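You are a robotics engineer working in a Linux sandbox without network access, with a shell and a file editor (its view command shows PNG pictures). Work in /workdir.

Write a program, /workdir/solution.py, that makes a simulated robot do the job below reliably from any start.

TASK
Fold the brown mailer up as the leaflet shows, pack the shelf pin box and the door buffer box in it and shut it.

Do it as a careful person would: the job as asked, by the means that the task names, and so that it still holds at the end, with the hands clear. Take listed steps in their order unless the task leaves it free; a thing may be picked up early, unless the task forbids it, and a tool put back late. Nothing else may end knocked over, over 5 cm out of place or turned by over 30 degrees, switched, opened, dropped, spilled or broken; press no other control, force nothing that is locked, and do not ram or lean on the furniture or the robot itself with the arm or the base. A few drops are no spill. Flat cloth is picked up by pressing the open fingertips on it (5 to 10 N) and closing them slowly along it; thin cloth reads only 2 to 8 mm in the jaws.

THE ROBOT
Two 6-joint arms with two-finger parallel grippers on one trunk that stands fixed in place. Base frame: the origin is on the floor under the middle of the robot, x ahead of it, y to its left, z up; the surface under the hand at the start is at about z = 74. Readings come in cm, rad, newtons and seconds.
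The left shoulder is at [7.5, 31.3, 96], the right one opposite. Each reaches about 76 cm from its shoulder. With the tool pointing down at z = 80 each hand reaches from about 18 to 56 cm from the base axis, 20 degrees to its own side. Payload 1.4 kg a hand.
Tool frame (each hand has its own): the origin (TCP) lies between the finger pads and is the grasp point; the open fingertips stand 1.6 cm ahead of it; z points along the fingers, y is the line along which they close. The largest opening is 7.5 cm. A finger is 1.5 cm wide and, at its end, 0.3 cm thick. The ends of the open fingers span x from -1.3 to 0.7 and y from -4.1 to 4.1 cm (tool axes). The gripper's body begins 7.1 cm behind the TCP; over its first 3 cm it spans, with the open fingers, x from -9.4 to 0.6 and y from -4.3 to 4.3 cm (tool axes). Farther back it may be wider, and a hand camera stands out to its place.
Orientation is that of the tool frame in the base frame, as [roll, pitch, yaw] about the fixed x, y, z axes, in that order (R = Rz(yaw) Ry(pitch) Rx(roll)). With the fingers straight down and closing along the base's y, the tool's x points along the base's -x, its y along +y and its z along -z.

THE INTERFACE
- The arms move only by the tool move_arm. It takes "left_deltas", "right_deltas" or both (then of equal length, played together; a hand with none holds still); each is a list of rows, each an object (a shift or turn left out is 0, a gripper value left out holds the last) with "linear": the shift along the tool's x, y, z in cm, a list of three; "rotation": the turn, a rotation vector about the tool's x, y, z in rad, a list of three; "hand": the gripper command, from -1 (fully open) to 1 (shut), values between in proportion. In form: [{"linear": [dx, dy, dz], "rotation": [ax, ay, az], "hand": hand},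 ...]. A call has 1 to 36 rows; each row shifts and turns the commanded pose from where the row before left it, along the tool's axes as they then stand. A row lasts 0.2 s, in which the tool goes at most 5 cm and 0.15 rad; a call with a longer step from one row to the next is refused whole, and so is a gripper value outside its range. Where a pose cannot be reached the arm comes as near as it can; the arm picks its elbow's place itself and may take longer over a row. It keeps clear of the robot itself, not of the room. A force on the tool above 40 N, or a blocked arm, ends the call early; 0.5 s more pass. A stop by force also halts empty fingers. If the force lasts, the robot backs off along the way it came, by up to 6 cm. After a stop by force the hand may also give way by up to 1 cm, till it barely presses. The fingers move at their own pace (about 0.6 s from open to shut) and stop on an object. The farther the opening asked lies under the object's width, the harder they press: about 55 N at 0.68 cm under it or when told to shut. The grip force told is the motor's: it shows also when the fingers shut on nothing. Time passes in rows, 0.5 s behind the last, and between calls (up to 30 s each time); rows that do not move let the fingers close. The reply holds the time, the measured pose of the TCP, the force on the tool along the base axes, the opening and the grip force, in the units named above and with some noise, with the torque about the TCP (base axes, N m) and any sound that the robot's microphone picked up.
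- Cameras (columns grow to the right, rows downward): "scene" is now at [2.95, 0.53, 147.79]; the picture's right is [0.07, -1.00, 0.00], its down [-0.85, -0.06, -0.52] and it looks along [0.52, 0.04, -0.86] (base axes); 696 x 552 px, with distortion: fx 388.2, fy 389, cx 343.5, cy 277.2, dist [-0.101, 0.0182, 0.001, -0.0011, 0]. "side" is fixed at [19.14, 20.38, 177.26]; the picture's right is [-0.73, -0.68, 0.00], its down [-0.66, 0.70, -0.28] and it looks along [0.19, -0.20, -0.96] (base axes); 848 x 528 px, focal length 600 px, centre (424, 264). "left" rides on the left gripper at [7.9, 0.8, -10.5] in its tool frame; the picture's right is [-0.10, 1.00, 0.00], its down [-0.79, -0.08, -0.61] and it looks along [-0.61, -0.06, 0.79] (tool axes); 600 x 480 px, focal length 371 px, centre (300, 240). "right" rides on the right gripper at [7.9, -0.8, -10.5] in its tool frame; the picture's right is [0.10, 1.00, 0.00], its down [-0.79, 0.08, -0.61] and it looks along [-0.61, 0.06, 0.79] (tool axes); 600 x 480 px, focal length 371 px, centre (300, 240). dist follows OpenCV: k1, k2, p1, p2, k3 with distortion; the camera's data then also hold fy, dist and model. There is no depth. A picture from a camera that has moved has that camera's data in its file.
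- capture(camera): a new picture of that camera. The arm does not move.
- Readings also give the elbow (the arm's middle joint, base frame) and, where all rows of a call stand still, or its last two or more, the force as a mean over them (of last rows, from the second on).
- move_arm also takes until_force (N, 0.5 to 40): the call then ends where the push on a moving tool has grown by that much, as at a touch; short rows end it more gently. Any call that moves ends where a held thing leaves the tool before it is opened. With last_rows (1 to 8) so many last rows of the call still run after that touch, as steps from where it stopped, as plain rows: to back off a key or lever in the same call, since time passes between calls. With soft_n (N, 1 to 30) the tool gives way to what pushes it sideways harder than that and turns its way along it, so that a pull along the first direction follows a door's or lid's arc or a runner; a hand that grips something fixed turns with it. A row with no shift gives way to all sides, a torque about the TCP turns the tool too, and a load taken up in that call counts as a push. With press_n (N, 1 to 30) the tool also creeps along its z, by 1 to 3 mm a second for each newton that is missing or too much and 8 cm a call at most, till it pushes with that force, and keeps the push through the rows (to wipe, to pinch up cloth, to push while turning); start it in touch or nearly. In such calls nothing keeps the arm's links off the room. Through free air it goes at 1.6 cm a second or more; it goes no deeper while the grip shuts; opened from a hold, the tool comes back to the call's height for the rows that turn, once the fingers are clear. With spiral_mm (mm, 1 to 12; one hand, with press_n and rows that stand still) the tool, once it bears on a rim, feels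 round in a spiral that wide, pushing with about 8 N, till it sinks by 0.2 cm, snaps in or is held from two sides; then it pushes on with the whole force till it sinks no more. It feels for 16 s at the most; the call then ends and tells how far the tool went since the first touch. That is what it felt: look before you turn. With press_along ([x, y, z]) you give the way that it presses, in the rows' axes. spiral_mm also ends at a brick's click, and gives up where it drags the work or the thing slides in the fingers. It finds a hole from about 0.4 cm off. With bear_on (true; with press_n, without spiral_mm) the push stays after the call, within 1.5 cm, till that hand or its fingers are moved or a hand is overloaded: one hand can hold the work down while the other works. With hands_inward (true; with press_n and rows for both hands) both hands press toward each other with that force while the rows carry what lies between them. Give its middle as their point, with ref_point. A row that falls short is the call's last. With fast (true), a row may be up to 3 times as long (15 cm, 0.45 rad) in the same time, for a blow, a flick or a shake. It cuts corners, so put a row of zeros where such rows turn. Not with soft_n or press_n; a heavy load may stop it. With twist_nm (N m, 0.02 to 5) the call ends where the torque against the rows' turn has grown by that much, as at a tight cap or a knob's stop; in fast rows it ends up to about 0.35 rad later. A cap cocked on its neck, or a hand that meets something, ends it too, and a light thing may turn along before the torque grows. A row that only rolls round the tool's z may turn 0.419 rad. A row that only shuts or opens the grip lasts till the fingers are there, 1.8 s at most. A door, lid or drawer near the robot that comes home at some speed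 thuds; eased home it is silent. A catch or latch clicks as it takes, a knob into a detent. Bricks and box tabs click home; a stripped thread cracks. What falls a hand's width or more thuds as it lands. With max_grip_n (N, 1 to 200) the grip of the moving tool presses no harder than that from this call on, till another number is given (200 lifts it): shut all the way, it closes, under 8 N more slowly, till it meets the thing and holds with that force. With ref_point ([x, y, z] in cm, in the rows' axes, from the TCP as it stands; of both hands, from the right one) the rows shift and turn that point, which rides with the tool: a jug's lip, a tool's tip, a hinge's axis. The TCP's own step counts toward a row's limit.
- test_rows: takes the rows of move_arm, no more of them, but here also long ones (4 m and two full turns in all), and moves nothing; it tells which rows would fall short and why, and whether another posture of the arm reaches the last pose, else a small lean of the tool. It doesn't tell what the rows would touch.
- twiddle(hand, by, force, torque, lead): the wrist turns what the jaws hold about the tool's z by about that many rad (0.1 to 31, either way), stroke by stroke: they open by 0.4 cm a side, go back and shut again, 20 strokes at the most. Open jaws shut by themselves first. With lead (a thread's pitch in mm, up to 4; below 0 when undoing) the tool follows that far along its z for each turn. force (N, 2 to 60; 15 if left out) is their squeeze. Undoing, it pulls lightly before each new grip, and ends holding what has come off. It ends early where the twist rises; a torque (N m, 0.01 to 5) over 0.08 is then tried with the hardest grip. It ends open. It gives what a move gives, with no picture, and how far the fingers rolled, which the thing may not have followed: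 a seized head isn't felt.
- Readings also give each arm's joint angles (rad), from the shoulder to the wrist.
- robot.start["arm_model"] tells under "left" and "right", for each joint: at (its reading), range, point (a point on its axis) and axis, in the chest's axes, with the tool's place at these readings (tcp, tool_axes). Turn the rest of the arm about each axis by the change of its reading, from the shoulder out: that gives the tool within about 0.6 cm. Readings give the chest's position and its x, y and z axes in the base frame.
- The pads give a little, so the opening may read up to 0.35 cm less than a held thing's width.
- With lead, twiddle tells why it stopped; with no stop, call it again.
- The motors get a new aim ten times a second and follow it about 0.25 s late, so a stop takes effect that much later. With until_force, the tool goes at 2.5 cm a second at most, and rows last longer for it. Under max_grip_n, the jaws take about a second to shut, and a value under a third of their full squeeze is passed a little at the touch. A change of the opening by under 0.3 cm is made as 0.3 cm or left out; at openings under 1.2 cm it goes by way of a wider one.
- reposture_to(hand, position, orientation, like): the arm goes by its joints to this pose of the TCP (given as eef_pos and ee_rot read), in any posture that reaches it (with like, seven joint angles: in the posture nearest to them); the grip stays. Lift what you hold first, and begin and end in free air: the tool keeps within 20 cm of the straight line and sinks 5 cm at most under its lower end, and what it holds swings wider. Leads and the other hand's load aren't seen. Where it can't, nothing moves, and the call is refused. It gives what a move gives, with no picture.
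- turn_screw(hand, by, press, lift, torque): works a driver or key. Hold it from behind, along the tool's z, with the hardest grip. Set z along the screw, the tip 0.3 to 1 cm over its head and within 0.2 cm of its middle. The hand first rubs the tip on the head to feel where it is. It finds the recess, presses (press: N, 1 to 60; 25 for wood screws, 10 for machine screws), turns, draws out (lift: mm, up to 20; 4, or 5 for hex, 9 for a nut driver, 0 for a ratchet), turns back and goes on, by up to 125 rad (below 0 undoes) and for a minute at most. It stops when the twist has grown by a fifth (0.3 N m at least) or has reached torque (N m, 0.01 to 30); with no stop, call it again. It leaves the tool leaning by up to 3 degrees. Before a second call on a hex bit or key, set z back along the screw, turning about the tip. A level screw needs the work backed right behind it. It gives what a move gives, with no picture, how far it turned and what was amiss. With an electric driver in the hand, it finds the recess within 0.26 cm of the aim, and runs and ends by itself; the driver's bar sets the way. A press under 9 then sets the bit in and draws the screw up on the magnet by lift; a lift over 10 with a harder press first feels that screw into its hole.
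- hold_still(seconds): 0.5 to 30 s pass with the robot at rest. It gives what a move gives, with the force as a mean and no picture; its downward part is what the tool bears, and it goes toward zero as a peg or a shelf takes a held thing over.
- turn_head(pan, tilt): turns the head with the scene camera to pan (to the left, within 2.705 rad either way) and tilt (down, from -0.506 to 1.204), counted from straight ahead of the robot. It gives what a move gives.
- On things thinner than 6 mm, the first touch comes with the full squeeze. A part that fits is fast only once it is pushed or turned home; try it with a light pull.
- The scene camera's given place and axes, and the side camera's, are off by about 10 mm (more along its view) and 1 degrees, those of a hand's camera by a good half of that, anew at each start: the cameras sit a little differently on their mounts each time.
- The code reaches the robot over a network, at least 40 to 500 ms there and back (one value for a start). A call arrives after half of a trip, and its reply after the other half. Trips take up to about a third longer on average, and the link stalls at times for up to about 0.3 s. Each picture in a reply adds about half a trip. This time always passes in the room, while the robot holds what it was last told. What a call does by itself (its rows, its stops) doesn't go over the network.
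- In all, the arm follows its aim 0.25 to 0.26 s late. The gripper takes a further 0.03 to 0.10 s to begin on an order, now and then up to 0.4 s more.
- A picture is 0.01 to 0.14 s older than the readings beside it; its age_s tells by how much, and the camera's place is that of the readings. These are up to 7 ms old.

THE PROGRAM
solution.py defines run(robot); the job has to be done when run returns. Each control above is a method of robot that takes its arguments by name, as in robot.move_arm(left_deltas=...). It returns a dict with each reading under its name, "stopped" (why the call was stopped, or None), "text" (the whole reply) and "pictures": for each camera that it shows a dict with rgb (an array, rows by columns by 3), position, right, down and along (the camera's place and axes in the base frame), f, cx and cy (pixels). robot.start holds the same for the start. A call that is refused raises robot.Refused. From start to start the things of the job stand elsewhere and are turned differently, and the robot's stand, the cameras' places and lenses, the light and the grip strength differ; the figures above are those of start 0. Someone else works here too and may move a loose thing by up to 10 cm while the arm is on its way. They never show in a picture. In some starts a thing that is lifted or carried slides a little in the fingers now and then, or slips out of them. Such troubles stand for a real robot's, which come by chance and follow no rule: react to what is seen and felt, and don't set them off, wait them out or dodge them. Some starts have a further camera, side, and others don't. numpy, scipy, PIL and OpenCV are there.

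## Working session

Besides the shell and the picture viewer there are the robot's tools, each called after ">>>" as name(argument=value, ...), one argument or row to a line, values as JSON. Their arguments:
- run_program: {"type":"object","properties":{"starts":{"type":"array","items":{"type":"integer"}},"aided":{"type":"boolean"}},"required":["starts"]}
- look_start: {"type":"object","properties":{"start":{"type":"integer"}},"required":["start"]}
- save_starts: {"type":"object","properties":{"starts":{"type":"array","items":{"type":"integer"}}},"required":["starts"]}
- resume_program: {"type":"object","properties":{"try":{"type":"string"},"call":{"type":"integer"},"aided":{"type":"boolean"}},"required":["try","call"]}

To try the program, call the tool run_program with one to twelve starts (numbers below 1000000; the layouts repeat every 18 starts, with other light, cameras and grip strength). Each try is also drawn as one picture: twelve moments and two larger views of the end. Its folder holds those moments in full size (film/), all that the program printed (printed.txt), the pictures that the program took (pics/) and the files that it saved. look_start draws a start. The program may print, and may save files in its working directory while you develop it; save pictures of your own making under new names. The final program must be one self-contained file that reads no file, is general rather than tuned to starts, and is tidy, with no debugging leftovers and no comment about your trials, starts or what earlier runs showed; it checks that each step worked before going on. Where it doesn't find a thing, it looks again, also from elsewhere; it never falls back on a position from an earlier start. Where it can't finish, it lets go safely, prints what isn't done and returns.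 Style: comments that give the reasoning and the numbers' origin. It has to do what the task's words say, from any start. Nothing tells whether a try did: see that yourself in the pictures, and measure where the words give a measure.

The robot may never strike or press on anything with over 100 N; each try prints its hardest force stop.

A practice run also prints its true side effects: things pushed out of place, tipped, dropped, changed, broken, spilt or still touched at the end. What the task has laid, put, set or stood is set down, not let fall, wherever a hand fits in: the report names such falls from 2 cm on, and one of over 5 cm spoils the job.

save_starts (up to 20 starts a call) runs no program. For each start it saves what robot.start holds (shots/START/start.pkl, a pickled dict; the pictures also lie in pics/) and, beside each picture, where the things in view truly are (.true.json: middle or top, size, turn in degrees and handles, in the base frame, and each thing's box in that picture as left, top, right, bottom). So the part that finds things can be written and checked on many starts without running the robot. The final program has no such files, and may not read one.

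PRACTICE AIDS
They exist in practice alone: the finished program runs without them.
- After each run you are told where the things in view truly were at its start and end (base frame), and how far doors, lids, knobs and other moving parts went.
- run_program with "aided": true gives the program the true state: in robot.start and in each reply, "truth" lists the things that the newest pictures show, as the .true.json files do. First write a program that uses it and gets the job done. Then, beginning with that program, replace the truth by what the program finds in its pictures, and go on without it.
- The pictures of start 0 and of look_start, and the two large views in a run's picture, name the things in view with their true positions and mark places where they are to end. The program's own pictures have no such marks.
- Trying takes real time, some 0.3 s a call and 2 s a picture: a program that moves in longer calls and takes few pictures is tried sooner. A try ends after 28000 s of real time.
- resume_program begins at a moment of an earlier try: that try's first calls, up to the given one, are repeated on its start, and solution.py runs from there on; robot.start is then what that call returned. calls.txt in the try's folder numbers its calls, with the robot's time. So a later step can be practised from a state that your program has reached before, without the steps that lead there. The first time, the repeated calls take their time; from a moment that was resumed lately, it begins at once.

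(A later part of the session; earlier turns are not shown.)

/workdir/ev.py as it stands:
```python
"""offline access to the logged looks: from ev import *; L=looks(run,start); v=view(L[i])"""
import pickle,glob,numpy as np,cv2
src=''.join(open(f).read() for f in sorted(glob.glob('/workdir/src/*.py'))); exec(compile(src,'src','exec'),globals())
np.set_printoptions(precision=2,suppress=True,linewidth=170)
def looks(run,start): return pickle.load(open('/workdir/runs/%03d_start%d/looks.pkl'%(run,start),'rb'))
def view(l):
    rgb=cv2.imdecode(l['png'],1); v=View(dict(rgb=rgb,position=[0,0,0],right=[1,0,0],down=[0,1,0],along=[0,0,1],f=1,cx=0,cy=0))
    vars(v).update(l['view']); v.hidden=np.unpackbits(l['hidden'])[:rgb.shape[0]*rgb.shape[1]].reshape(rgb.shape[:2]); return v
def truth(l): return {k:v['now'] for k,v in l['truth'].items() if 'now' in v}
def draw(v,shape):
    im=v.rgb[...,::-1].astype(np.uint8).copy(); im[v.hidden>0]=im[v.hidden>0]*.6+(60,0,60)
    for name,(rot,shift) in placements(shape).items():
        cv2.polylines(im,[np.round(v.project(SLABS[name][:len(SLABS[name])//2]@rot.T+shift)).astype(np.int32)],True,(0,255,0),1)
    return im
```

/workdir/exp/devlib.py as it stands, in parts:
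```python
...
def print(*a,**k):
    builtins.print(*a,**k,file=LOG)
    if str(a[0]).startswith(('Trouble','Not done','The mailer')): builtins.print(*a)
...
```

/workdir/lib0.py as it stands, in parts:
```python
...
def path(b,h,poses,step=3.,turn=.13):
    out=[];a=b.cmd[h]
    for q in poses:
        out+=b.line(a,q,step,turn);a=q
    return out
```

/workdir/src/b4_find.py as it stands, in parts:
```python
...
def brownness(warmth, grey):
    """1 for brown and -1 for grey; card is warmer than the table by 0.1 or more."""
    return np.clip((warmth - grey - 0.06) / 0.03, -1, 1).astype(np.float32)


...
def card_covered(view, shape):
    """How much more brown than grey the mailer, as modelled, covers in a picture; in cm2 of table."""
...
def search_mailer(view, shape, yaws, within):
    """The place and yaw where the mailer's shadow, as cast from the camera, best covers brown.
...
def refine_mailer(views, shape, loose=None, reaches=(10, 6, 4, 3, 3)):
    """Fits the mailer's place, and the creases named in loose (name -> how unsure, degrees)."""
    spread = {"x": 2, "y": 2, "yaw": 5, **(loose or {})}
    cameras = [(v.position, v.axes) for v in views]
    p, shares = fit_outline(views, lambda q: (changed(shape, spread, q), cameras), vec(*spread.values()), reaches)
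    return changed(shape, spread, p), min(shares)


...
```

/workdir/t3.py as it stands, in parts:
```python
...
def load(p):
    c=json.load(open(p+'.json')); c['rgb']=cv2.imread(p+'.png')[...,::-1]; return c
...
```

```bash
cd /workdir && grep -A75 "STEP pack the shelf" runs/080_start190/log.txt | grep -v "park<" | cut -c1-170
```

```text
STEP pack the shelf pin box #254 t752 T 41.4 1.3 -95 f89 b89 l-43 E90,90,90,90 L90,92,87 R90,90,90 W0,19 s[36.7, 40.5, 74.9]163 d[37.7, -40.6, 74.9]105
  LOOK 41.1 1.2 -95 f90 b90 l-44 E90,90,90,90 L90,90,90 R90,90,90 W0,18 | T 41.4 1.3 -95 f89 b89 l-43 E90,90,90,90 L90,92,87 R90,90,90 W0,19
  ITEM shelf ([36.1, 39.9, 76.2], 165, True) | s[36.7, 40.5, 74.9]163 d[37.7, -40.6, 74.9]105
  ITEM shelf ([36.2, 40.1, 75.9], 164, True) | s[36.7, 40.5, 74.9]163 d[37.7, -40.6, 74.9]105
#258 hover<pack l -38.8,-10.4,10.5 e-0.1,-0.2,0.2 F-1,-0,1 g7.50 | s[36.7, 40.5, 74.9]163 d[37.7, -40.6, 74.9]105
  ITEM shelf ([36.2, 40.5, 75.9], 162, True) | s[36.7, 40.5, 74.9]163 d[37.7, -40.6, 74.9]105
#260 pack<f l -38.8,-8.7,3.1 e-0.1,-0.4,0.0 F1,-0,2 g7.50 | s[36.7, 40.5, 74.9]163 d[37.7, -40.6, 74.9]105
#261 pack<f l -38.7,-8.7,0.5 e-0.0,-0.5,-0.1 F1,-2,3 g7.50 | s[36.7, 40.5, 74.9]163 d[37.7, -40.6, 74.9]105
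#262 shut<pack l -38.7,-8.6,0.5 e-0.1,-0.3,-0.1 F-1,1,-0 g4.42 | s[36.7, 40.6, 75.0]162 d[37.7, -40.6, 74.9]105
#263 wait 0.5 | T 41.4 1.3 -95 f89 b89 l-43 E90,90,90,90 L90,92,87 R90,90,90 W0,19
#264 pack<f l -38.6,-8.5,3.0 e0.0,-0.3,-0.6 F-0,-0,-2 g4.42 | s[36.8, 40.6, 77.6]162 d[37.7, -40.6, 74.9]105
   TEXT 265 stopped in row 6 (left hand): the held thing left the tool; the commanded pose is now the measured one
#265 pack<f l -26.3,-1.5,4.5 e0.0,0.0,0.0 F1,-1,0 g1.48 | s[40.7, 33.0, 74.9]167 d[37.7, -40.6, 74.9]105
Trouble while trying to pack the shelf pin box: stopped in row 6 (left hand): the held thing left the tool; the commanded pose is now the measured one
#266 let_go<retreat l -26.3,-1.5,4.5 e-0.0,-0.0,-0.0 F-0,-1,0 g3.94 | T 41.4 1.3 -95 f89 b89 l-43 E90,90,90,90 L90,92,87 R90,90,90 W0,19
#267 let_go<retreat l -26.4,-2.9,10.1 e-0.0,-0.2,-0.3 F-1,1,-3 g3.94 | T 41.4 1.3 -95 f89 b89 l-43 E90,90,90,90 L90,92,87 R90,90,90 W0,19
#268 retreat l -26.3,-2.7,15.1 e0.1,-0.0,-0.2 F-1,-0,-3 g3.94 | T 41.4 1.3 -95 f89 b89 l-43 E90,90,90,90 L90,92,87 R90,90,90 W0,19
#269 retreat l -43.1,-22.6,25.4 e-0.1,0.2,0.4 F-3,3,1 g7.45 | T 41.4 1.3 -95 f89 b89 l-43 E90,90,90,90 L90,92,87 R90,90,90 W0,19
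#271 wait 0.5 | T 41.4 1.3 -95 f89 b89 l-43 E90,90,90,90 L90,92,87 R90,90,90 W0,19
STEP pack the shelf pin box #271 t781 T 41.4 1.3 -95 f89 b89 l-43 E90,90,90,90 L90,92,87 R90,90,90 W0,19 s[40.7, 33.0, 74.9]167 d[37.7, -40.6, 74.9]105
  LOOK 41.1 1.3 -95 f90 b90 l-44 E90,90,90,90 L90,90,90 R90,90,90 W0,18 | T 41.4 1.3 -95 f89 b89 l-43 E90,90,90,90 L90,92,87 R90,90,90 W0,19
  ITEM shelf ([40.1, 32.5, 76.2], 167, True) | s[40.7, 33.0, 74.9]167 d[37.7, -40.6, 74.9]105
  ITEM shelf ([40.2, 32.6, 75.9], 167, True) | s[40.7, 33.0, 74.9]167 d[37.7, -40.6, 74.9]105
#275 hover<pack l -31.8,-5.5,10.3 e-0.3,0.1,-0.0 F0,3,2 g7.45 | s[40.7, 33.0, 74.9]167 d[37.7, -40.6, 74.9]105
  ITEM shelf ([40.2, 33.0, 75.9], 167, True) | s[40.7, 33.0, 74.9]167 d[37.7, -40.6, 74.9]105
#277 pack<f l -31.5,-4.0,3.0 e0.1,-0.3,-0.0 F0,-1,1 g7.45 | s[40.7, 33.0, 74.9]167 d[37.7, -40.6, 74.9]105
#278 pack<f l -31.5,-3.9,0.7 e0.0,-0.2,0.1 F-1,-2,3 g7.45 | s[40.7, 33.0, 74.9]167 d[37.7, -40.6, 74.9]105
#279 shut<pack l -31.5,-3.8,0.5 e0.0,-0.2,-0.0 F-0,-1,0 g4.42 | s[40.7, 33.0, 75.0]167 d[37.7, -40.6, 74.9]105
#280 wait 0.5 | T 41.4 1.3 -95 f89 b89 l-43 E90,90,90,90 L90,92,87 R90,90,90 W0,19
#281 pack<f l -31.5,-3.9,3.4 e0.0,-0.3,-0.1 F-1,2,-3 g4.42 | s[40.6, 33.0, 77.8]167 d[37.7, -40.6, 74.9]105
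   TEXT 282 stopped in row 5 (left hand): the held thing left the tool; the commanded pose is now the measured one
#282 pack<f l -19.6,0.4,5.0 e0.0,0.0,0.0 F-0,-1,1 g3.43 | s[43.0, 24.3, 74.9]174 d[37.7, -40.6, 74.9]105
Trouble while trying to pack the shelf pin box: stopped in row 5 (left hand): the held thing left the tool; the commanded pose is now the measured one
#283 let_go<retreat l -19.6,0.3,5.0 e-0.0,-0.1,-0.0 F-1,-1,-0 g5.93 | T 41.4 1.3 -95 f89 b89 l-43 E90,90,90,90 L90,92,87 R90,90,90 W0,19
#284 let_go<retreat l -19.6,-1.0,10.7 e-0.0,-0.1,-0.2 F-0,1,-2 g5.93 | T 41.4 1.3 -95 f89 b89 l-43 E90,90,90,90 L90,92,87 R90,90,90 W0,19
#285 retreat l -19.5,-1.0,15.9 e0.1,-0.1,0.0 F-0,1,-2 g5.93 | T 41.4 1.3 -95 f89 b89 l-43 E90,90,90,90 L90,92,87 R90,90,90 W0,19
#286 retreat l -43.0,-22.9,25.0 e-0.1,0.0,0.0 F-2,2,3 g7.50 | T 41.4 1.3 -95 f89 b89 l-43 E90,90,90,90 L90,92,87 R90,90,90 W0,19
#288 wait 0.5 | T 41.4 1.3 -95 f89 b89 l-43 E90,90,90,90 L90,92,87 R90,90,90 W0,19
STEP pack the shelf pin box #288 t809 T 41.4 1.3 -95 f89 b89 l-43 E90,90,90,90 L90,92,87 R90,90,90 W0,19 s[43.0, 24.3, 74.9]174 d[37.7, -40.6, 74.9]105
  LOOK 41.1 1.3 -95 f90 b90 l-44 E90,90,90,90 L90,90,90 R90,90,90 W0,18 | T 41.4 1.3 -95 f89 b89 l-43 E90,90,90,90 L90,92,87 R90,90,90 W0,19
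  ITEM shelf ([42.5, 24.1, 76.2], 172, True) | s[43.0, 24.3, 74.9]174 d[37.7, -40.6, 74.9]105
  ITEM shelf ([42.7, 24.2, 75.9], 173, True) | s[43.0, 24.3, 74.9]174 d[37.7, -40.6, 74.9]105
#292 hover<pack l -22.8,-2.8,10.5 e0.3,-0.3,0.2 F-1,-4,0 g7.50 | s[43.0, 24.3, 74.9]174 d[37.7, -40.6, 74.9]105
  ITEM shelf ([42.7, 24.3, 75.9], 174, True) | s[43.0, 24.3, 74.9]174 d[37.7, -40.6, 74.9]105
#294 pack<f l -23.1,-0.5,3.1 e-0.0,-0.1,0.0 F-1,-3,2 g7.50 | s[43.0, 24.3, 74.9]174 d[37.7, -40.6, 74.9]105
#295 pack<f l -23.1,-0.4,0.5 e0.0,0.0,-0.1 F1,-2,2 g7.50 | s[43.0, 24.3, 74.9]174 d[37.7, -40.6, 74.9]105
#296 shut<pack l -23.1,-0.2,0.4 e-0.0,0.2,-0.1 F0,0,-0 g4.44 | s[43.0, 24.4, 75.0]174 d[37.7, -40.6, 74.9]105
#297 wait 0.5 | T 41.4 1.3 -95 f89 b89 l-43 E90,90,90,90 L90,92,87 R90,90,90 W0,19
#298 pack<f l -23.3,-0.3,3.2 e-0.2,0.1,-0.3 F1,1,-3 g4.44 | s[43.0, 24.5, 77.8]174 d[37.7, -40.6, 74.9]105
#299 pack<f l -19.9,0.3,4.6 e0.1,-0.0,-0.2 F-0,-3,-1 g4.44 | s[43.3, 21.1, 79.2]174 d[37.7, -40.6, 74.9]105
#300 pack<f l -3.9,0.5,8.8 e0.1,0.2,0.0 F-4,-6,-1 g4.44 | s[41.9, 5.2, 83.0]174 d[37.7, -40.6, 74.9]105
#301 pack<f l -4.1,0.3,2.0 e-0.1,-0.0,0.2 F0,0,0 g4.44 | s[41.9, 5.4, 76.3]175 d[37.7, -40.6, 74.9]105
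#302 pack<f l -3.9,0.3,1.0 e0.1,0.0,0.2 F1,1,8 g4.44 | s[41.9, 5.4, 75.2]175 d[37.7, -40.6, 74.9]105
#303 let_go<pack l -3.9,0.2,0.8 e0.1,-0.1,0.0 F-2,-2,1 g5.73 | s[41.9, 5.4, 75.2]175 d[37.7, -40.6, 74.9]105
#304 let_go<pack l -3.9,-2.0,11.1 e0.1,-0.0,-0.4 F1,2,-3 g5.73 | s[41.9, 5.4, 75.2]175 d[37.7, -40.6, 74.9]105
  LOOK 41.1 1.3 -95 f90 b90 l-44 E90,90,90,90 L90,90,90 R90,90,90 W0,18 | T 41.4 1.3 -95 f89 b89 l-43 E90,90,90,90 L90,92,87 R90,90,90 W0,19
  ITEM shelf ([41.8, 5.4, 76.2], 179, True) | s[41.9, 5.4, 75.2]175 d[37.7, -40.6, 74.9]105
#307 wait 0.5 | T 41.4 1.3 -95 f89 b89 l-43 E90,90,90,90 L90,92,87 R90,90,90 W0,19
STEP pack the door buffer box #307 t843 T 41.4 1.3 -95 f89 b89 l-43 E90,90,90,90 L90,92,87 R90,90,90 W0,19 s[41.9, 5.4, 75.2]175 d[37.7, -40.6, 74.9]105
  LOOK 41.1 1.3 -95 f90 b90 l-44 E90,90,90,90 L90,90,90 R90,90,90 W0,18 | T 41.4 1.3 -95 f89 b89 l-43 E90,90,90,90 L90,92,87 R90,90,90 W0,19
  ITEM door  ([37.7, -40.5, 76.1], 105, True) | s[41.9, 5.4, 75.2]175 d[37.7, -40.6, 74.9]105
  ITEM door  ([37.8, -40.6, 75.8], 105, True) | s[41.9, 5.4, 75.2]175 d[37.7, -40.6, 74.9]105
#311 hover<pack r 40.1,-0.3,10.4 e0.0,0.1,0.1 F-1,-3,1 g7.46 | s[41.9, 5.4, 75.2]175 d[37.7, -40.6, 74.9]105
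  ITEM door  ([36.7, -40.5, 75.8], 105, True) | s[41.9, 5.4, 75.2]175 d[37.7, -40.6, 74.9]105
#314 pack<f r 42.0,-0.5,3.2 e0.0,0.3,0.1 F-1,0,1 g7.46 | s[41.9, 5.4, 75.2]175 d[37.7, -40.6, 74.9]105
#315 pack<f r 42.1,-0.9,0.6 e0.1,-0.1,0.0 F-0,-0,1 g7.46 | s[41.9, 5.4, 75.2]175 d[37.7, -40.6, 74.9]105
#316 shut<pack r 42.2,-0.8,0.6 e0.2,0.1,0.0 F0,3,2 g4.90 | s[41.9, 5.4, 75.2]175 d[37.6, -40.6, 74.9]105
#317 wait 0.5 | T 41.4 1.3 -95 f89 b89 l-43 E90,90,90,90 L90,92,87 R90,90,90 W0,19
#318 pack<f r 42.1,-0.9,3.3 e0.1,-0.1,-0.3 F-1,1,-2 g4.90 | s[41.9, 5.4, 75.2]175 d[37.4, -40.6, 77.6]105
#319 pack<f r 19.9,0.3,4.9 e-0.1,0.0,0.0 F2,-4,0 g4.90 | s[41.9, 5.4, 75.2]175 d[40.3, -18.6, 79.2]174
#320 pack<f r 3.8,0.1,8.6 e-0.2,-0.2,-0.1 F5,-4,0 g4.90 | s[41.9, 5.4, 75.2]175 d[41.4, -2.6, 82.9]175
#321 pack<f r 3.9,0.1,2.2 e-0.1,-0.2,0.4 F-0,-1,1 g4.90 | s[41.9, 5.4, 75.2]175 d[41.4, -2.7, 76.4]175
#322 pack<f r 4.0,0.1,1.1 e-0.0,-0.2,0.3 F-0,-2,2 g4.90 | s[41.9, 5.4, 75.2]175 d[41.4, -2.8, 75.2]175
#323 let_go<pack r 4.1,0.2,0.9 e0.1,-0.1,0.1 F2,-2,0 g6.21 | s[41.9, 5.4, 75.2]175 d[41.4, -2.8, 75.2]175
#324 let_go<pack r 3.8,-2.1,11.3 e-0.2,-0.1,-0.2 F-1,1,-3 g6.21 | s[41.9, 5.4, 75.2]175 d[41.4, -2.8, 75.2]175
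  LOOK 41.1 1.3 -95 f90 b90 l-44 E90,90,90,90 L90,90,90 R90,90,90 W0,18 | T 41.4 1.3 -95 f89 b89 l-43 E90,90,90,90 L90,92,87 R90,90,90 W0,19
  ITEM door  ([41.4, -2.8, 76.1], 177, True) | s[41.9, 5.4, 75.2]175 d[41.4, -2.8, 75.2]175
#327 wait 0.5 | T 41.4 1.3 -95 f89 b89 l-43 E90,90,90,90 L90,92,87 R90,90,90 W0,19
STEP fold in the lid's left wing #327 t880 T 41.4 1.3 -95 f89 b89 l-43 E90,90,90,90 L90,92,87 R90,90,90 W0,19 s[41.9, 5.4, 75.2]175 d[41.4, -2.8, 75.2]175
  LOOK 41.1 1.3 -95 f90 b90 l-44 E90,90,90,90 L90,90,90 R90,90,90 W0,18 | T 41.4 1.3 -95 f89 b89 l-43 E90,90,90,90 L90,92,87 R90,90,90 W0,19
#329 hold_by_front<crease_wing r 11.2,-6.2,21.8 e0.3,0.4,0.3 F-1,2,2 g4.00 | T 41.4 1.3 -95 f89 b89 l-43 E90,90,90,90 L90,92,87 R90,90,90 W0,19
#330 pinch<hold_by_front r 11.0,-6.8,9.8 e0.2,-0.2,0.3 F-0,1,3 g4.00 | T 41.4 1.3 -95 f89 b89 l-43 E90,90,90,90 L90,92,87 R90,90,90 W0,19
#331 pinch<hold_by_front r 6.5,-7.0,4.2 e-0.0,-0.3,0.2 F1,-1,2 g4.00 | T 41.4 1.3 -95 f89 b89 l-43 E90,90,90,90 L90,92,87 R90,90,90 W0,19
#332 shut<shut_on_card r 6.3,-6.8,4.2 e-0.2,-0.2,0.2 F0,1,0 g0.26 | T 41.5 1.3 -95 f90 b89 l-43 E90,90,90,90 L90,92,87 R90,90,90 W0,19
#333 hold_by_front<crease_wing r 6.3,-6.7,4.3 e-0.2,-0.0,0.3 F1,0,11 g0.26 | T 41.5 1.3 -95 f90 b89 l-43 E90,90,90,90 L90,92,87 R90,90,90 W0,19
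#334 pinch<crease_wing l -17.6,11.5,15.0 e-0.1,0.1,0.1 F0,-0,2 g5.51 | T 41.5 1.3 -95 f90 b89 l-43 E90,90,90,90 L90,92,87 R90,90,90 W0,19
#335 pinch<crease_wing l -13.5,12.6,12.6 e-0.2,0.1,0.2 F-1,3,0 g5.51 | T 41.5 1.3 -95 f90 b89 l-43 E90,90,90,90 L90,92,87 R90,90,90 W0,19
#336 shut<shut_on_card l -12.9,11.9,13.3 e0.4,-0.6,0.8 F-2,5,4 g0.26 | T 41.5 1.3 -95 f90 b89 l-47 E90,90,90,90 L90,92,87 R90,90,90 W28,19
#339 crease_wing<f l -11.7,3.1,14.2 e-0.3,-0.4,-0.6 F1,2,-2 g0.24 | T 41.6 1.2 -96 f91 b89 E90,90,90,90 L90,92,87 R90,90,90 W63,19
#340 let_go<crease_wing l -11.6,3.2,14.4 e-0.3,-0.2,-0.4 F0,-1,-0 g3.54 | T 41.6 1.2 -96 f90 b89 E90,90,90,90 L90,92,87 R90,90,90 W59,19
#341 let_go<crease_wing l -15.0,-2.5,18.7 e-0.4,0.1,-0.1 F1,0,-2 g3.54 | T 41.6 1.2 -96 f90 b90 E90,90,90,90 L90,92,87 R90,90,90 W59,19
#342 crease_wing<f l -17.7,6.9,14.6 e-0.0,-0.1,0.1 F3,-6,-1 g6.83 | T 41.6 1.2 -96 f90 b90 E90,90,90,90 L90,92,87 R90,90,90 W59,19
#343 crease_wing<f l -9.2,6.5,14.1 e-0.3,-0.1,-0.4 F-2,6,-1 g6.54 | T 41.6 1.2 -96 f90 b90 l-2 E90,90,90,90 L90,92,87 R90,90,90 W100,19
#344 crease_wing<f l -7.4,6.0,14.0 e-0.8,0.2,-0.5 F-1,-7,0 g2.11 | T 41.7 1.1 -96 f90 b90 l2 E90,90,90,90 L90,92,87 R90,90,90 W144,19
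#345 shut<crease_wing l -7.3,6.8,14.2 e-0.6,0.4,-0.3 F-3,2,1 g0.54 | T 41.6 1.2 -96 f90 b90 E90,90,90,90 L90,92,87 R90,90,90 W172,19
#346 wait 0.5 | T 41.6 1.2 -96 f90 b90 E90,90,90,90 L90,92,87 R90,90,90 W172,19
#347 wait 1 | T 41.6 1.2 -96 f90 b90 E90,90,90,90 L90,92,87 R90,90,90 W172,19
#348 crease_wing<f l -16.7,5.8,14.5 e-0.0,0.0,0.0 F1,-5,-0 g4.01 | T 41.6 1.2 -96 f90 b90 E90,90,90,90 L90,92,87 R90,90,90 W100,19
#349 let_go<crease_wing r 6.4,-6.6,4.3 e-0.1,0.1,0.3 F1,-0,1 g2.96 | T 41.6 1.2 -96 f90 b90 E90,90,90,90 L90,92,87 R90,90,90 W100,19
#350 let_go<crease_wing r 11.7,-6.5,9.9 e0.2,0.1,-0.4 F-1,1,-2 g2.96 | T 41.6 1.2 -96 f90 b90 E90,90,90,90 L90,92,87 R90,90,90 W100,19
#351 wait 0.5 | T 41.6 1.2 -96 f90 b90 E90,90,90,90 L90,92,87 R90,90,90 W100,19
STEP fold in the lid's right wing #351 t948 T 41.6 1.2 -96 f90 b90 E90,90,90,90 L90,92,87 R90,90,90 W100,19 s[42.2, 5.2, 75.2]174 d[41.6, -2.9, 75.2]174
  LOOK 41.4 1.1 -96 f90 b90 E90,90,90,90 L90,90,90 R90,90,90 W98,18 | T 41.6 1.2 -96 f90 b90 E90,90,90,90 L90,92,87 R90,90,90 W100,19
#354 hold_by_front<crease_wing l -11.1,-6.8,21.6 e-0.3,-0.1,0.1 F-0,1,2 g4.00 | T 41.6 1.2 -96 f90 b90 E90,90,90,90 L90,92,87 R90,90,90 W100,19
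#355 pinch<hold_by_front l -11.0,-6.6,9.6 e-0.2,0.0,0.1 F1,0,2 g4.00 | T 41.6 1.2 -96 f90 b90 E90,90,90,90 L90,92,87 R90,90,90 W100,19
#356 pinch<hold_by_front l -6.6,-6.8,4.1 e-0.1,-0.1,0.1 F-1,-0,2 g4.00 | T 41.6 1.2 -96 f90 b90 E90,90,90,90 L90,92,87 R90,90,90 W100,19
#357 shut<shut_on_card l -6.7,-6.8,3.9 e-0.2,-0.1,-0.1 F-0,2,3 g0.26 | T 41.6 1.2 -96 f90 b90 E90,90,90,90 L90,92,87 R90,90,90 W100,19
#358 hold_by_front<crease_wing l -6.6,-6.7,3.9 e-0.1,-0.1,-0.1 F-1,1,15 g0.26 | T 41.6 1.2 -96 f90 b90 E90,90,90,90 L90,92,87 R90,90,90 W100,19
#359 pinch<crease_wing r 17.2,3.3,17.4 e0.4,-0.2,0.1 F1,3,-0 g5.51 | T 41.6 1.2 -96 f90 b90 E90,90,90,90 L90,92,87 R90,90,90 W100,19
#360 pinch<crease_wing r 13.2,5.4,14.9 e0.1,-0.3,0.0 F2,-3,1 g5.51 | T 41.6 1.2 -96 f90 b90 E90,90,90,90 L90,92,87 R90,90,90 W100,19
#361 shut<shut_on_card r 12.9,5.3,15.0 e-0.2,-0.3,0.2 F-0,2,-0 g0.24 | T 41.6 1.2 -96 f90 b90 E90,90,90,90 L90,92,87 R90,90,90 W100,29
```

```bash
cd /workdir && cat > t21.py <<'X'
from ev import *
L=looks(80,301); l=[x for x in L if x['n']>299][0]; v=view(l); ims=[]
for g in ({}, {"lid":0,"right wing":55}):
    s={**l['shape'],**g}; s=search_mailer(v,s,s['yaw']+np.arange(-12,13,4),4); s,sh=refine_mailer([v],s,dict(lid=8))
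    print(g,sh,card_covered(v,s),s['lid']); ims.append(cv2.resize(draw(v,s)[150:350,240:440],None,fx=3,fy=3))
ims.append(cv2.resize(v.rgb[150:350,240:440,::-1].astype(np.uint8),None,fx=3,fy=3))
cv2.imwrite('v/m.png',np.hstack(ims))
X
python3 t21.py; cat src/c3_walls.py | grep -n "look(\|put_mailer\|inspect(" ; grep -n "look(\|put_mailer\|inspect(" src/c4_sides.py
```

```text
{} 0.735632183908046 405.90608432738503 -0.6636181286777885
{'lid': 0, 'right wing': 55} 0.6802884615384616 423.55710701257453 -6.5683658053517915
94:    job.look([{"back": back, "lid": lid} for back, lid in ((72, -40), (45, -20), (40, 0), (20, 0), (0, 0))], **FOLDED)
104:        put_mailer(job, flat_x(job), **FOLDED)
106:        put_mailer(job, flat_x(job))
203:        put_mailer(job, box_x(job), 1.1, **FOLDED)
207:            job.look(**FOLDED)
210:        job.inspect("right", 11, 15, [{"front": angle} for angle in (86, 70, 45, 25, 5)])
41:    put_mailer(job, box_x(job), 1.6, **FOLDED)
47:    job.look(**FOLDED)
49:    job.inspect(hand, 11, 15, [{"front": job.shape["front"] - 4, **dict(zip(ears, angles))} for angles in likely])
56:    job.look(**FOLDED)
60:    job.inspect("right", 11, 15, [{"front": angle} for angle in (86, 72)])
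182:        job.look([side_creases(hand, *angles) for angles in likely], **FOLDED)
190:        put_mailer(job, box_x(job), 2, **FOLDED)
210:    job.look(lid=8)
```

View /workdir/v/m.png

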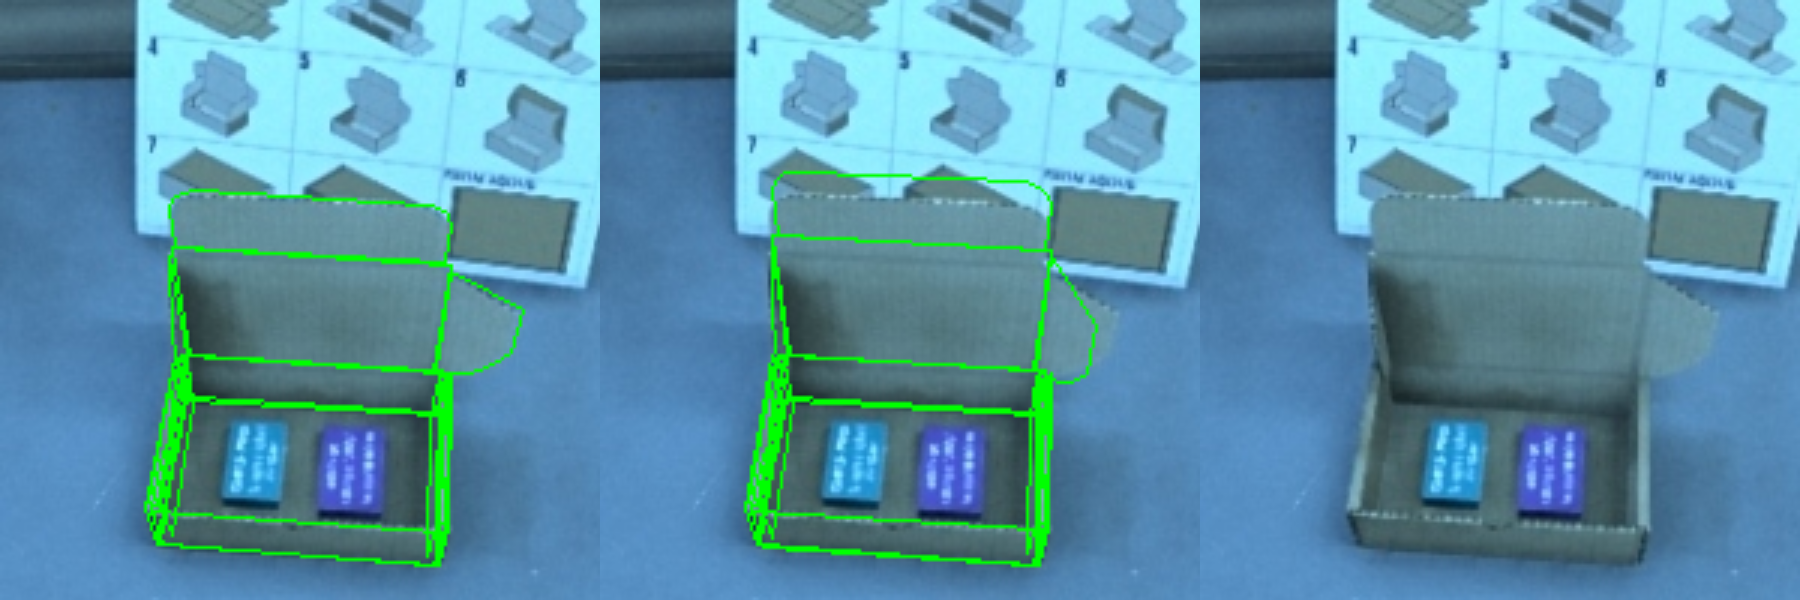

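```bash
cd /workdir && cat > t21.py <<'X'
from ev import *
import os
L=looks(80,301); l=[x for x in L if x['n']>299][0]; v=view(l)
g=np.percentile(v.warmth[v.hidden==0],15); print('grey',g)
for n,(x,y) in dict(leaflet=(400,160),table=(430,320),table2=(250,250),tuck=(340,225),lid=(350,260),wing=(400,260),floor=(332,300)).items(): print(n,v.rgb[y-1:y+2,x-1:x+2].mean((0,1)),v.warmth[y,x]-g)
b=brownness(v.warmth,g)
cv2.imwrite('v/m.png',np.hstack([v.rgb[...,::-1].astype(np.uint8),cv2.cvtColor(((b+1)*127).astype(np.uint8),cv2.COLOR_GRAY2BGR)]))
# casts over all runs
for d in sorted(glob.glob('runs/07[1-8]_*')+glob.glob('runs/08*')):
    if os.path.exists(d+'/looks.pkl'):
        L=pickle.load(open(d+'/looks.pkl','rb'))
        if len(L)<40 or L[0]['n']>20: continue
        o=d[5:]
        for l in (L[0],L[1],L[5],[x for x in L if x['camera']=='scene'][-1]):
            v=view(l); lo,hi=np.percentile(v.warmth[v.hidden==0],(5,30)); o+=' '+str(np.median(v.rgb[(v.warmth>lo)&(v.warmth<hi)&(v.hidden==0)],0).astype(int))
        print(o)
X
python3 t21.py
```

```text
grey -0.24618042
leaflet [143.22 235.22 252.56] 0.078762636
table [ 80.78 131.44 177.44] 0.010546535
table2 [ 74.44 123.44 167.44] 0.0041948855
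tuck [102.22 145.89 159.56] 0.112118855
lid [ 80.78 116.78 123.  ] 0.12163689
wing [104.44 150.   167.22] 0.103665605
floor [ 76.89 179.89 225.78] -0.05667889
071_start1005 [122 121 120] [127 125 121] [132 128 124] [127 126 125]
071_start140 [125 123 126] [117 120 127] [125 118 118] [125 123 126]
071_start2014 [136 130 127] [140 141 142] [142 138 136] [143 137 133]
071_start30005 [116 116 121] [111 107 109] [156 155 156] [112 112 117]
071_start510 [127 122 120] [129 128 127] [128 124 123] [129 124 121]
074_start180 [130 130 130] [114 119 124] [ 92  95 100] [138 138 137]
074_start181 [127 124 124] [107 103 102] [114 112 110] [127 124 123]
074_start182 [153 155 159] [ 98 101 108] [149 148 147] [153 154 159]
074_start183 [184 180 179] [143 139 136] [155 149 148] [180 177 176]
074_start184 [119 121 125] [74 77 82] [123 124 124] [119 121 125]
074_start185 [147 138 134] [146 141 141] [141 123 115] [146 137 133]
074_start186 [141 141 146] [128 145 155] [143 148 151] [143 143 148]
074_start187 [139 139 143] [114 115 121] [125 122 121] [143 144 147]
074_start188 [155 149 146] [137 138 145] [129 128 128] [154 147 144]
078_start191 [154 151 153] [138 139 141] [134 133 132] [157 154 155]
078_start192 [140 132 128] [154 154 154] [140 133 133] [144 135 132]
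078_start193 [144 146 153] [124 126 143] [147 145 147] [145 148 155]
078_start194 [141 139 138] [101 102 101] [141 144 144] [144 142 141]
078_start195 [139 132 128] [100 101 102] [138 134 134] [142 135 131]
078_start196 [153 146 149] [134 133 139] [126 124 130] [157 150 152]
078_start197 [134 132 132] [122 118 117] [141 139 139] [134 132 131]
080_start189 [158 163 166] [148 156 158] [150 145 143] [155 161 164]
080_start190 [127 123 124] [131 127 127] [115 116 117] [128 124 125]
080_start210 [131 125 124] [131 129 129] [111 114 115] [129 124 123]
080_start214 [131 135 140] [115 118 123] [133 128 128] [133 137 143]
080_start219 [127 127 129] [124 125 131] [141 138 139] [129 128 131]
080_start301 [ 79 131 179] [136 129 129] [142 139 138] [ 80 133 181]
080_start302 [139 140 143] [127 127 128] [127 129 134] [139 139 142]
080_start303 [124 121 120] [113 110 110] [129 125 123] [127 124 124]
080_start304 [142 138 129] [159 155 152] [144 137 133] [147 142 134]
080_start305 [144 144 140] [144 139 137] [149 140 131] [145 146 141]
080_start306 [145 144 144] [163 159 158] [137 133 132] [145 145 145]
080_start307 [134 131 133] [127 130 136] [148 142 141] [139 136 138]
```

View /workdir/v/m.png

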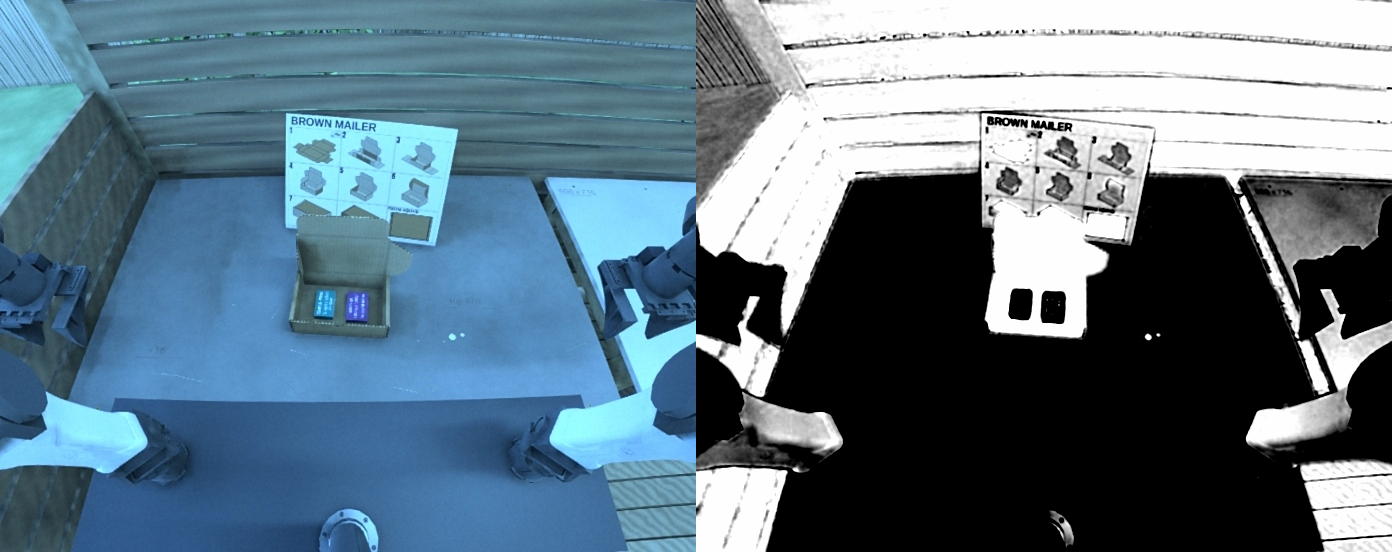

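>>> save_starts(
  starts=[400,401,402,403,404,405,406,407,408,409,410,411,412,413,414,415,416,417,418,419],
)

```text
shots/400: start.pkl, pics/000_scene.true.json, pics/000_right.true.json, pics/000_left.true.json, pics/000_side.true.json
shots/401: start.pkl, pics/000_scene.true.json, pics/000_right.true.json, pics/000_left.true.json, pics/000_side.true.json
shots/402: start.pkl, pics/000_scene.true.json, pics/000_right.true.json, pics/000_left.true.json, pics/000_side.true.json
shots/403: start.pkl, pics/000_scene.true.json, pics/000_right.true.json, pics/000_left.true.json, pics/000_side.true.json
shots/404: start.pkl, pics/000_scene.true.json, pics/000_right.true.json, pics/000_left.true.json, pics/000_side.true.json
shots/405: start.pkl, pics/000_scene.true.json, pics/000_right.true.json, pics/000_left.true.json, pics/000_side.true.json
shots/406: start.pkl, pics/000_scene.true.json, pics/000_right.true.json, pics/000_left.true.json, pics/000_side.true.json
shots/407: start.pkl, pics/000_scene.true.json, pics/000_right.true.json, pics/000_left.true.json, pics/000_side.true.json
shots/408: start.pkl, pics/000_scene.true.json, pics/000_right.true.json, pics/000_left.true.json, pics/000_side.true.json
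shots/409: start.pkl, pics/000_scene.true.json, pics/000_right.true.json, pics/000_left.true.json, pics/000_side.true.json
shots/410: start.pkl, pics/000_scene.true.json, pics/000_right.true.json, pics/000_left.true.json, pics/000_side.true.json
shots/411: start.pkl, pics/000_scene.true.json, pics/000_right.true.json, pics/000_left.true.json, pics/000_side.true.json
shots/412: start.pkl, pics/000_scene.true.json, pics/000_right.true.json, pics/000_left.true.json, pics/000_side.true.json
shots/413: start.pkl, pics/000_scene.true.json, pics/000_right.true.json, pics/000_left.true.json, pics/000_side.true.json
shots/414: start.pkl, pics/000_scene.true.json, pics/000_right.true.json, pics/000_left.true.json, pics/000_side.true.json
shots/415: start.pkl, pics/000_scene.true.json, pics/000_right.true.json, pics/000_left.true.json, pics/000_side.true.json
shots/416: start.pkl, pics/000_scene.true.json, pics/000_right.true.json, pics/000_left.true.json, pics/000_side.true.json
shots/417: start.pkl, pics/000_scene.true.json, pics/000_right.true.json, pics/000_left.true.json, pics/000_side.true.json
shots/418: start.pkl, pics/000_scene.true.json, pics/000_right.true.json, pics/000_left.true.json, pics/000_side.true.json
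shots/419: start.pkl, pics/000_scene.true.json, pics/000_right.true.json, pics/000_left.true.json, pics/000_side.true.json
```

>>> save_starts(
  starts=[420,421,422,423,424,425,426,427,428,429,430,431,432,433,434,435,436,437,438,439],
)

```text
shots/420: start.pkl, pics/000_scene.true.json, pics/000_right.true.json, pics/000_left.true.json, pics/000_side.true.json
shots/421: start.pkl, pics/000_scene.true.json, pics/000_right.true.json, pics/000_left.true.json, pics/000_side.true.json
shots/422: start.pkl, pics/000_scene.true.json, pics/000_right.true.json, pics/000_left.true.json, pics/000_side.true.json
shots/423: start.pkl, pics/000_scene.true.json, pics/000_right.true.json, pics/000_left.true.json, pics/000_side.true.json
shots/424: start.pkl, pics/000_scene.true.json, pics/000_right.true.json, pics/000_left.true.json, pics/000_side.true.json
shots/425: start.pkl, pics/000_scene.true.json, pics/000_right.true.json, pics/000_left.true.json, pics/000_side.true.json
shots/426: start.pkl, pics/000_scene.true.json, pics/000_right.true.json, pics/000_left.true.json, pics/000_side.true.json
shots/427: start.pkl, pics/000_scene.true.json, pics/000_right.true.json, pics/000_left.true.json, pics/000_side.true.json
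shots/428: start.pkl, pics/000_scene.true.json, pics/000_right.true.json, pics/000_left.true.json, pics/000_side.true.json
shots/429: start.pkl, pics/000_scene.true.json, pics/000_right.true.json, pics/000_left.true.json, pics/000_side.true.json
shots/430: start.pkl, pics/000_scene.true.json, pics/000_right.true.json, pics/000_left.true.json, pics/000_side.true.json
shots/431: start.pkl, pics/000_scene.true.json, pics/000_right.true.json, pics/000_left.true.json, pics/000_side.true.json
shots/432: start.pkl, pics/000_scene.true.json, pics/000_right.true.json, pics/000_left.true.json, pics/000_side.true.json
shots/433: start.pkl, pics/000_scene.true.json, pics/000_right.true.json, pics/000_left.true.json, pics/000_side.true.json
shots/434: start.pkl, pics/000_scene.true.json, pics/000_right.true.json, pics/000_left.true.json, pics/000_side.true.json
shots/435: start.pkl, pics/000_scene.true.json, pics/000_right.true.json, pics/000_left.true.json, pics/000_side.true.json
shots/436: start.pkl, pics/000_scene.true.json, pics/000_right.true.json, pics/000_left.true.json, pics/000_side.true.json
shots/437: start.pkl, pics/000_scene.true.json, pics/000_right.true.json, pics/000_left.true.json, pics/000_side.true.json
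shots/438: start.pkl, pics/000_scene.true.json, pics/000_right.true.json, pics/000_left.true.json, pics/000_side.true.json
shots/439: start.pkl, pics/000_scene.true.json, pics/000_right.true.json, pics/000_left.true.json, pics/000_side.true.json
```

>>> save_starts(
  starts=[440,441,442,443,444,445,446,447,448,449,450,451,452,453,454,455,456,457,458,459],
)

```text
shots/440: start.pkl, pics/000_scene.true.json, pics/000_right.true.json, pics/000_left.true.json, pics/000_side.true.json
shots/441: start.pkl, pics/000_scene.true.json, pics/000_right.true.json, pics/000_left.true.json, pics/000_side.true.json
shots/442: start.pkl, pics/000_scene.true.json, pics/000_right.true.json, pics/000_left.true.json, pics/000_side.true.json
shots/443: start.pkl, pics/000_scene.true.json, pics/000_right.true.json, pics/000_left.true.json, pics/000_side.true.json
shots/444: start.pkl, pics/000_scene.true.json, pics/000_right.true.json, pics/000_left.true.json, pics/000_side.true.json
shots/445: start.pkl, pics/000_scene.true.json, pics/000_right.true.json, pics/000_left.true.json, pics/000_side.true.json
shots/446: start.pkl, pics/000_scene.true.json, pics/000_right.true.json, pics/000_left.true.json, pics/000_side.true.json
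shots/447: start.pkl, pics/000_scene.true.json, pics/000_right.true.json, pics/000_left.true.json, pics/000_side.true.json
shots/448: start.pkl, pics/000_scene.true.json, pics/000_right.true.json, pics/000_left.true.json, pics/000_side.true.json
shots/449: start.pkl, pics/000_scene.true.json, pics/000_right.true.json, pics/000_left.true.json, pics/000_side.true.json
shots/450: start.pkl, pics/000_scene.true.json, pics/000_right.true.json, pics/000_left.true.json, pics/000_side.true.json
shots/451: start.pkl, pics/000_scene.true.json, pics/000_right.true.json, pics/000_left.true.json, pics/000_side.true.json
shots/452: start.pkl, pics/000_scene.true.json, pics/000_right.true.json, pics/000_left.true.json, pics/000_side.true.json
shots/453: start.pkl, pics/000_scene.true.json, pics/000_right.true.json, pics/000_left.true.json, pics/000_side.true.json
shots/454: start.pkl, pics/000_scene.true.json, pics/000_right.true.json, pics/000_left.true.json, pics/000_side.true.json
shots/455: start.pkl, pics/000_scene.true.json, pics/000_right.true.json, pics/000_left.true.json, pics/000_side.true.json
shots/456: start.pkl, pics/000_scene.true.json, pics/000_right.true.json, pics/000_left.true.json, pics/000_side.true.json
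shots/457: start.pkl, pics/000_scene.true.json, pics/000_right.true.json, pics/000_left.true.json, pics/000_side.true.json
shots/458: start.pkl, pics/000_scene.true.json, pics/000_right.true.json, pics/000_left.true.json, pics/000_side.true.json
shots/459: start.pkl, pics/000_scene.true.json, pics/000_right.true.json, pics/000_left.true.json, pics/000_side.true.json
```

>>> save_starts(
  starts=[460,461,462,463,464,465,466,467,468,469,470,471,472,473,474,475,476,477,478,479],
)

```text
shots/460: start.pkl, pics/000_scene.true.json, pics/000_right.true.json, pics/000_left.true.json, pics/000_side.true.json
shots/461: start.pkl, pics/000_scene.true.json, pics/000_right.true.json, pics/000_left.true.json, pics/000_side.true.json
shots/462: start.pkl, pics/000_scene.true.json, pics/000_right.true.json, pics/000_left.true.json, pics/000_side.true.json
shots/463: start.pkl, pics/000_scene.true.json, pics/000_right.true.json, pics/000_left.true.json, pics/000_side.true.json
shots/464: start.pkl, pics/000_scene.true.json, pics/000_right.true.json, pics/000_left.true.json, pics/000_side.true.json
shots/465: start.pkl, pics/000_scene.true.json, pics/000_right.true.json, pics/000_left.true.json, pics/000_side.true.json
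shots/466: start.pkl, pics/000_scene.true.json, pics/000_right.true.json, pics/000_left.true.json, pics/000_side.true.json
shots/467: start.pkl, pics/000_scene.true.json, pics/000_right.true.json, pics/000_left.true.json, pics/000_side.true.json
shots/468: start.pkl, pics/000_scene.true.json, pics/000_right.true.json, pics/000_left.true.json, pics/000_side.true.json
shots/469: start.pkl, pics/000_scene.true.json, pics/000_right.true.json, pics/000_left.true.json, pics/000_side.true.json
shots/470: start.pkl, pics/000_scene.true.json, pics/000_right.true.json, pics/000_left.true.json, pics/000_side.true.json
shots/471: start.pkl, pics/000_scene.true.json, pics/000_right.true.json, pics/000_left.true.json, pics/000_side.true.json
shots/472: start.pkl, pics/000_scene.true.json, pics/000_right.true.json, pics/000_left.true.json, pics/000_side.true.json
shots/473: start.pkl, pics/000_scene.true.json, pics/000_right.true.json, pics/000_left.true.json, pics/000_side.true.json
shots/474: start.pkl, pics/000_scene.true.json, pics/000_right.true.json, pics/000_left.true.json, pics/000_side.true.json
shots/475: start.pkl, pics/000_scene.true.json, pics/000_right.true.json, pics/000_left.true.json, pics/000_side.true.json
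shots/476: start.pkl, pics/000_scene.true.json, pics/000_right.true.json, pics/000_left.true.json, pics/000_side.true.json
shots/477: start.pkl, pics/000_scene.true.json, pics/000_right.true.json, pics/000_left.true.json, pics/000_side.true.json
shots/478: start.pkl, pics/000_scene.true.json, pics/000_right.true.json, pics/000_left.true.json, pics/000_side.true.json
shots/479: start.pkl, pics/000_scene.true.json, pics/000_right.true.json, pics/000_left.true.json, pics/000_side.true.json
```

>>> save_starts(
  starts=[480,481,482,483,484,485,486,487,488,489,490,491,492,493,494,495,496,497,498,499],
)

```text
shots/480: start.pkl, pics/000_scene.true.json, pics/000_right.true.json, pics/000_left.true.json, pics/000_side.true.json
shots/481: start.pkl, pics/000_scene.true.json, pics/000_right.true.json, pics/000_left.true.json, pics/000_side.true.json
shots/482: start.pkl, pics/000_scene.true.json, pics/000_right.true.json, pics/000_left.true.json, pics/000_side.true.json
shots/483: start.pkl, pics/000_scene.true.json, pics/000_right.true.json, pics/000_left.true.json, pics/000_side.true.json
shots/484: start.pkl, pics/000_scene.true.json, pics/000_right.true.json, pics/000_left.true.json, pics/000_side.true.json
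shots/485: start.pkl, pics/000_scene.true.json, pics/000_right.true.json, pics/000_left.true.json, pics/000_side.true.json
shots/486: start.pkl, pics/000_scene.true.json, pics/000_right.true.json, pics/000_left.true.json, pics/000_side.true.json
shots/487: start.pkl, pics/000_scene.true.json, pics/000_right.true.json, pics/000_left.true.json, pics/000_side.true.json
shots/488: start.pkl, pics/000_scene.true.json, pics/000_right.true.json, pics/000_left.true.json, pics/000_side.true.json
shots/489: start.pkl, pics/000_scene.true.json, pics/000_right.true.json, pics/000_left.true.json, pics/000_side.true.json
shots/490: start.pkl, pics/000_scene.true.json, pics/000_right.true.json, pics/000_left.true.json, pics/000_side.true.json
shots/491: start.pkl, pics/000_scene.true.json, pics/000_right.true.json, pics/000_left.true.json, pics/000_side.true.json
shots/492: start.pkl, pics/000_scene.true.json, pics/000_right.true.json, pics/000_left.true.json, pics/000_side.true.json
shots/493: start.pkl, pics/000_scene.true.json, pics/000_right.true.json, pics/000_left.true.json, pics/000_side.true.json
shots/494: start.pkl, pics/000_scene.true.json, pics/000_right.true.json, pics/000_left.true.json, pics/000_side.true.json
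shots/495: start.pkl, pics/000_scene.true.json, pics/000_right.true.json, pics/000_left.true.json, pics/000_side.true.json
shots/496: start.pkl, pics/000_scene.true.json, pics/000_right.true.json, pics/000_left.true.json, pics/000_side.true.json
shots/497: start.pkl, pics/000_scene.true.json, pics/000_right.true.json, pics/000_left.true.json, pics/000_side.true.json
shots/498: start.pkl, pics/000_scene.true.json, pics/000_right.true.json, pics/000_left.true.json, pics/000_side.true.json
shots/499: start.pkl, pics/000_scene.true.json, pics/000_right.true.json, pics/000_left.true.json, pics/000_side.true.json
```

>>> save_starts(
  starts=[520,521,522,523,524,525,526,527,528,529,530,531,532,533,534,535,536,537,538,539],
)

```text
shots/520: start.pkl, pics/000_scene.true.json, pics/000_right.true.json, pics/000_left.true.json, pics/000_side.true.json
shots/521: start.pkl, pics/000_scene.true.json, pics/000_right.true.json, pics/000_left.true.json, pics/000_side.true.json
shots/522: start.pkl, pics/000_scene.true.json, pics/000_right.true.json, pics/000_left.true.json, pics/000_side.true.json
shots/523: start.pkl, pics/000_scene.true.json, pics/000_right.true.json, pics/000_left.true.json, pics/000_side.true.json
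shots/524: start.pkl, pics/000_scene.true.json, pics/000_right.true.json, pics/000_left.true.json, pics/000_side.true.json
shots/525: start.pkl, pics/000_scene.true.json, pics/000_right.true.json, pics/000_left.true.json, pics/000_side.true.json
shots/526: start.pkl, pics/000_scene.true.json, pics/000_right.true.json, pics/000_left.true.json, pics/000_side.true.json
shots/527: start.pkl, pics/000_scene.true.json, pics/000_right.true.json, pics/000_left.true.json, pics/000_side.true.json
shots/528: start.pkl, pics/000_scene.true.json, pics/000_right.true.json, pics/000_left.true.json, pics/000_side.true.json
shots/529: start.pkl, pics/000_scene.true.json, pics/000_right.true.json, pics/000_left.true.json, pics/000_side.true.json
shots/530: start.pkl, pics/000_scene.true.json, pics/000_right.true.json, pics/000_left.true.json, pics/000_side.true.json
shots/531: start.pkl, pics/000_scene.true.json, pics/000_right.true.json, pics/000_left.true.json, pics/000_side.true.json
shots/532: start.pkl, pics/000_scene.true.json, pics/000_right.true.json, pics/000_left.true.json, pics/000_side.true.json
shots/533: start.pkl, pics/000_scene.true.json, pics/000_right.true.json, pics/000_left.true.json, pics/000_side.true.json
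shots/534: start.pkl, pics/000_scene.true.json, pics/000_right.true.json, pics/000_left.true.json, pics/000_side.true.json
shots/535: start.pkl, pics/000_scene.true.json, pics/000_right.true.json, pics/000_left.true.json, pics/000_side.true.json
shots/536: start.pkl, pics/000_scene.true.json, pics/000_right.true.json, pics/000_left.true.json, pics/000_side.true.json
shots/537: start.pkl, pics/000_scene.true.json, pics/000_right.true.json, pics/000_left.true.json, pics/000_side.true.json
shots/538: start.pkl, pics/000_scene.true.json, pics/000_right.true.json, pics/000_left.true.json, pics/000_side.true.json
shots/539: start.pkl, pics/000_scene.true.json, pics/000_right.true.json, pics/000_left.true.json, pics/000_side.true.json
```

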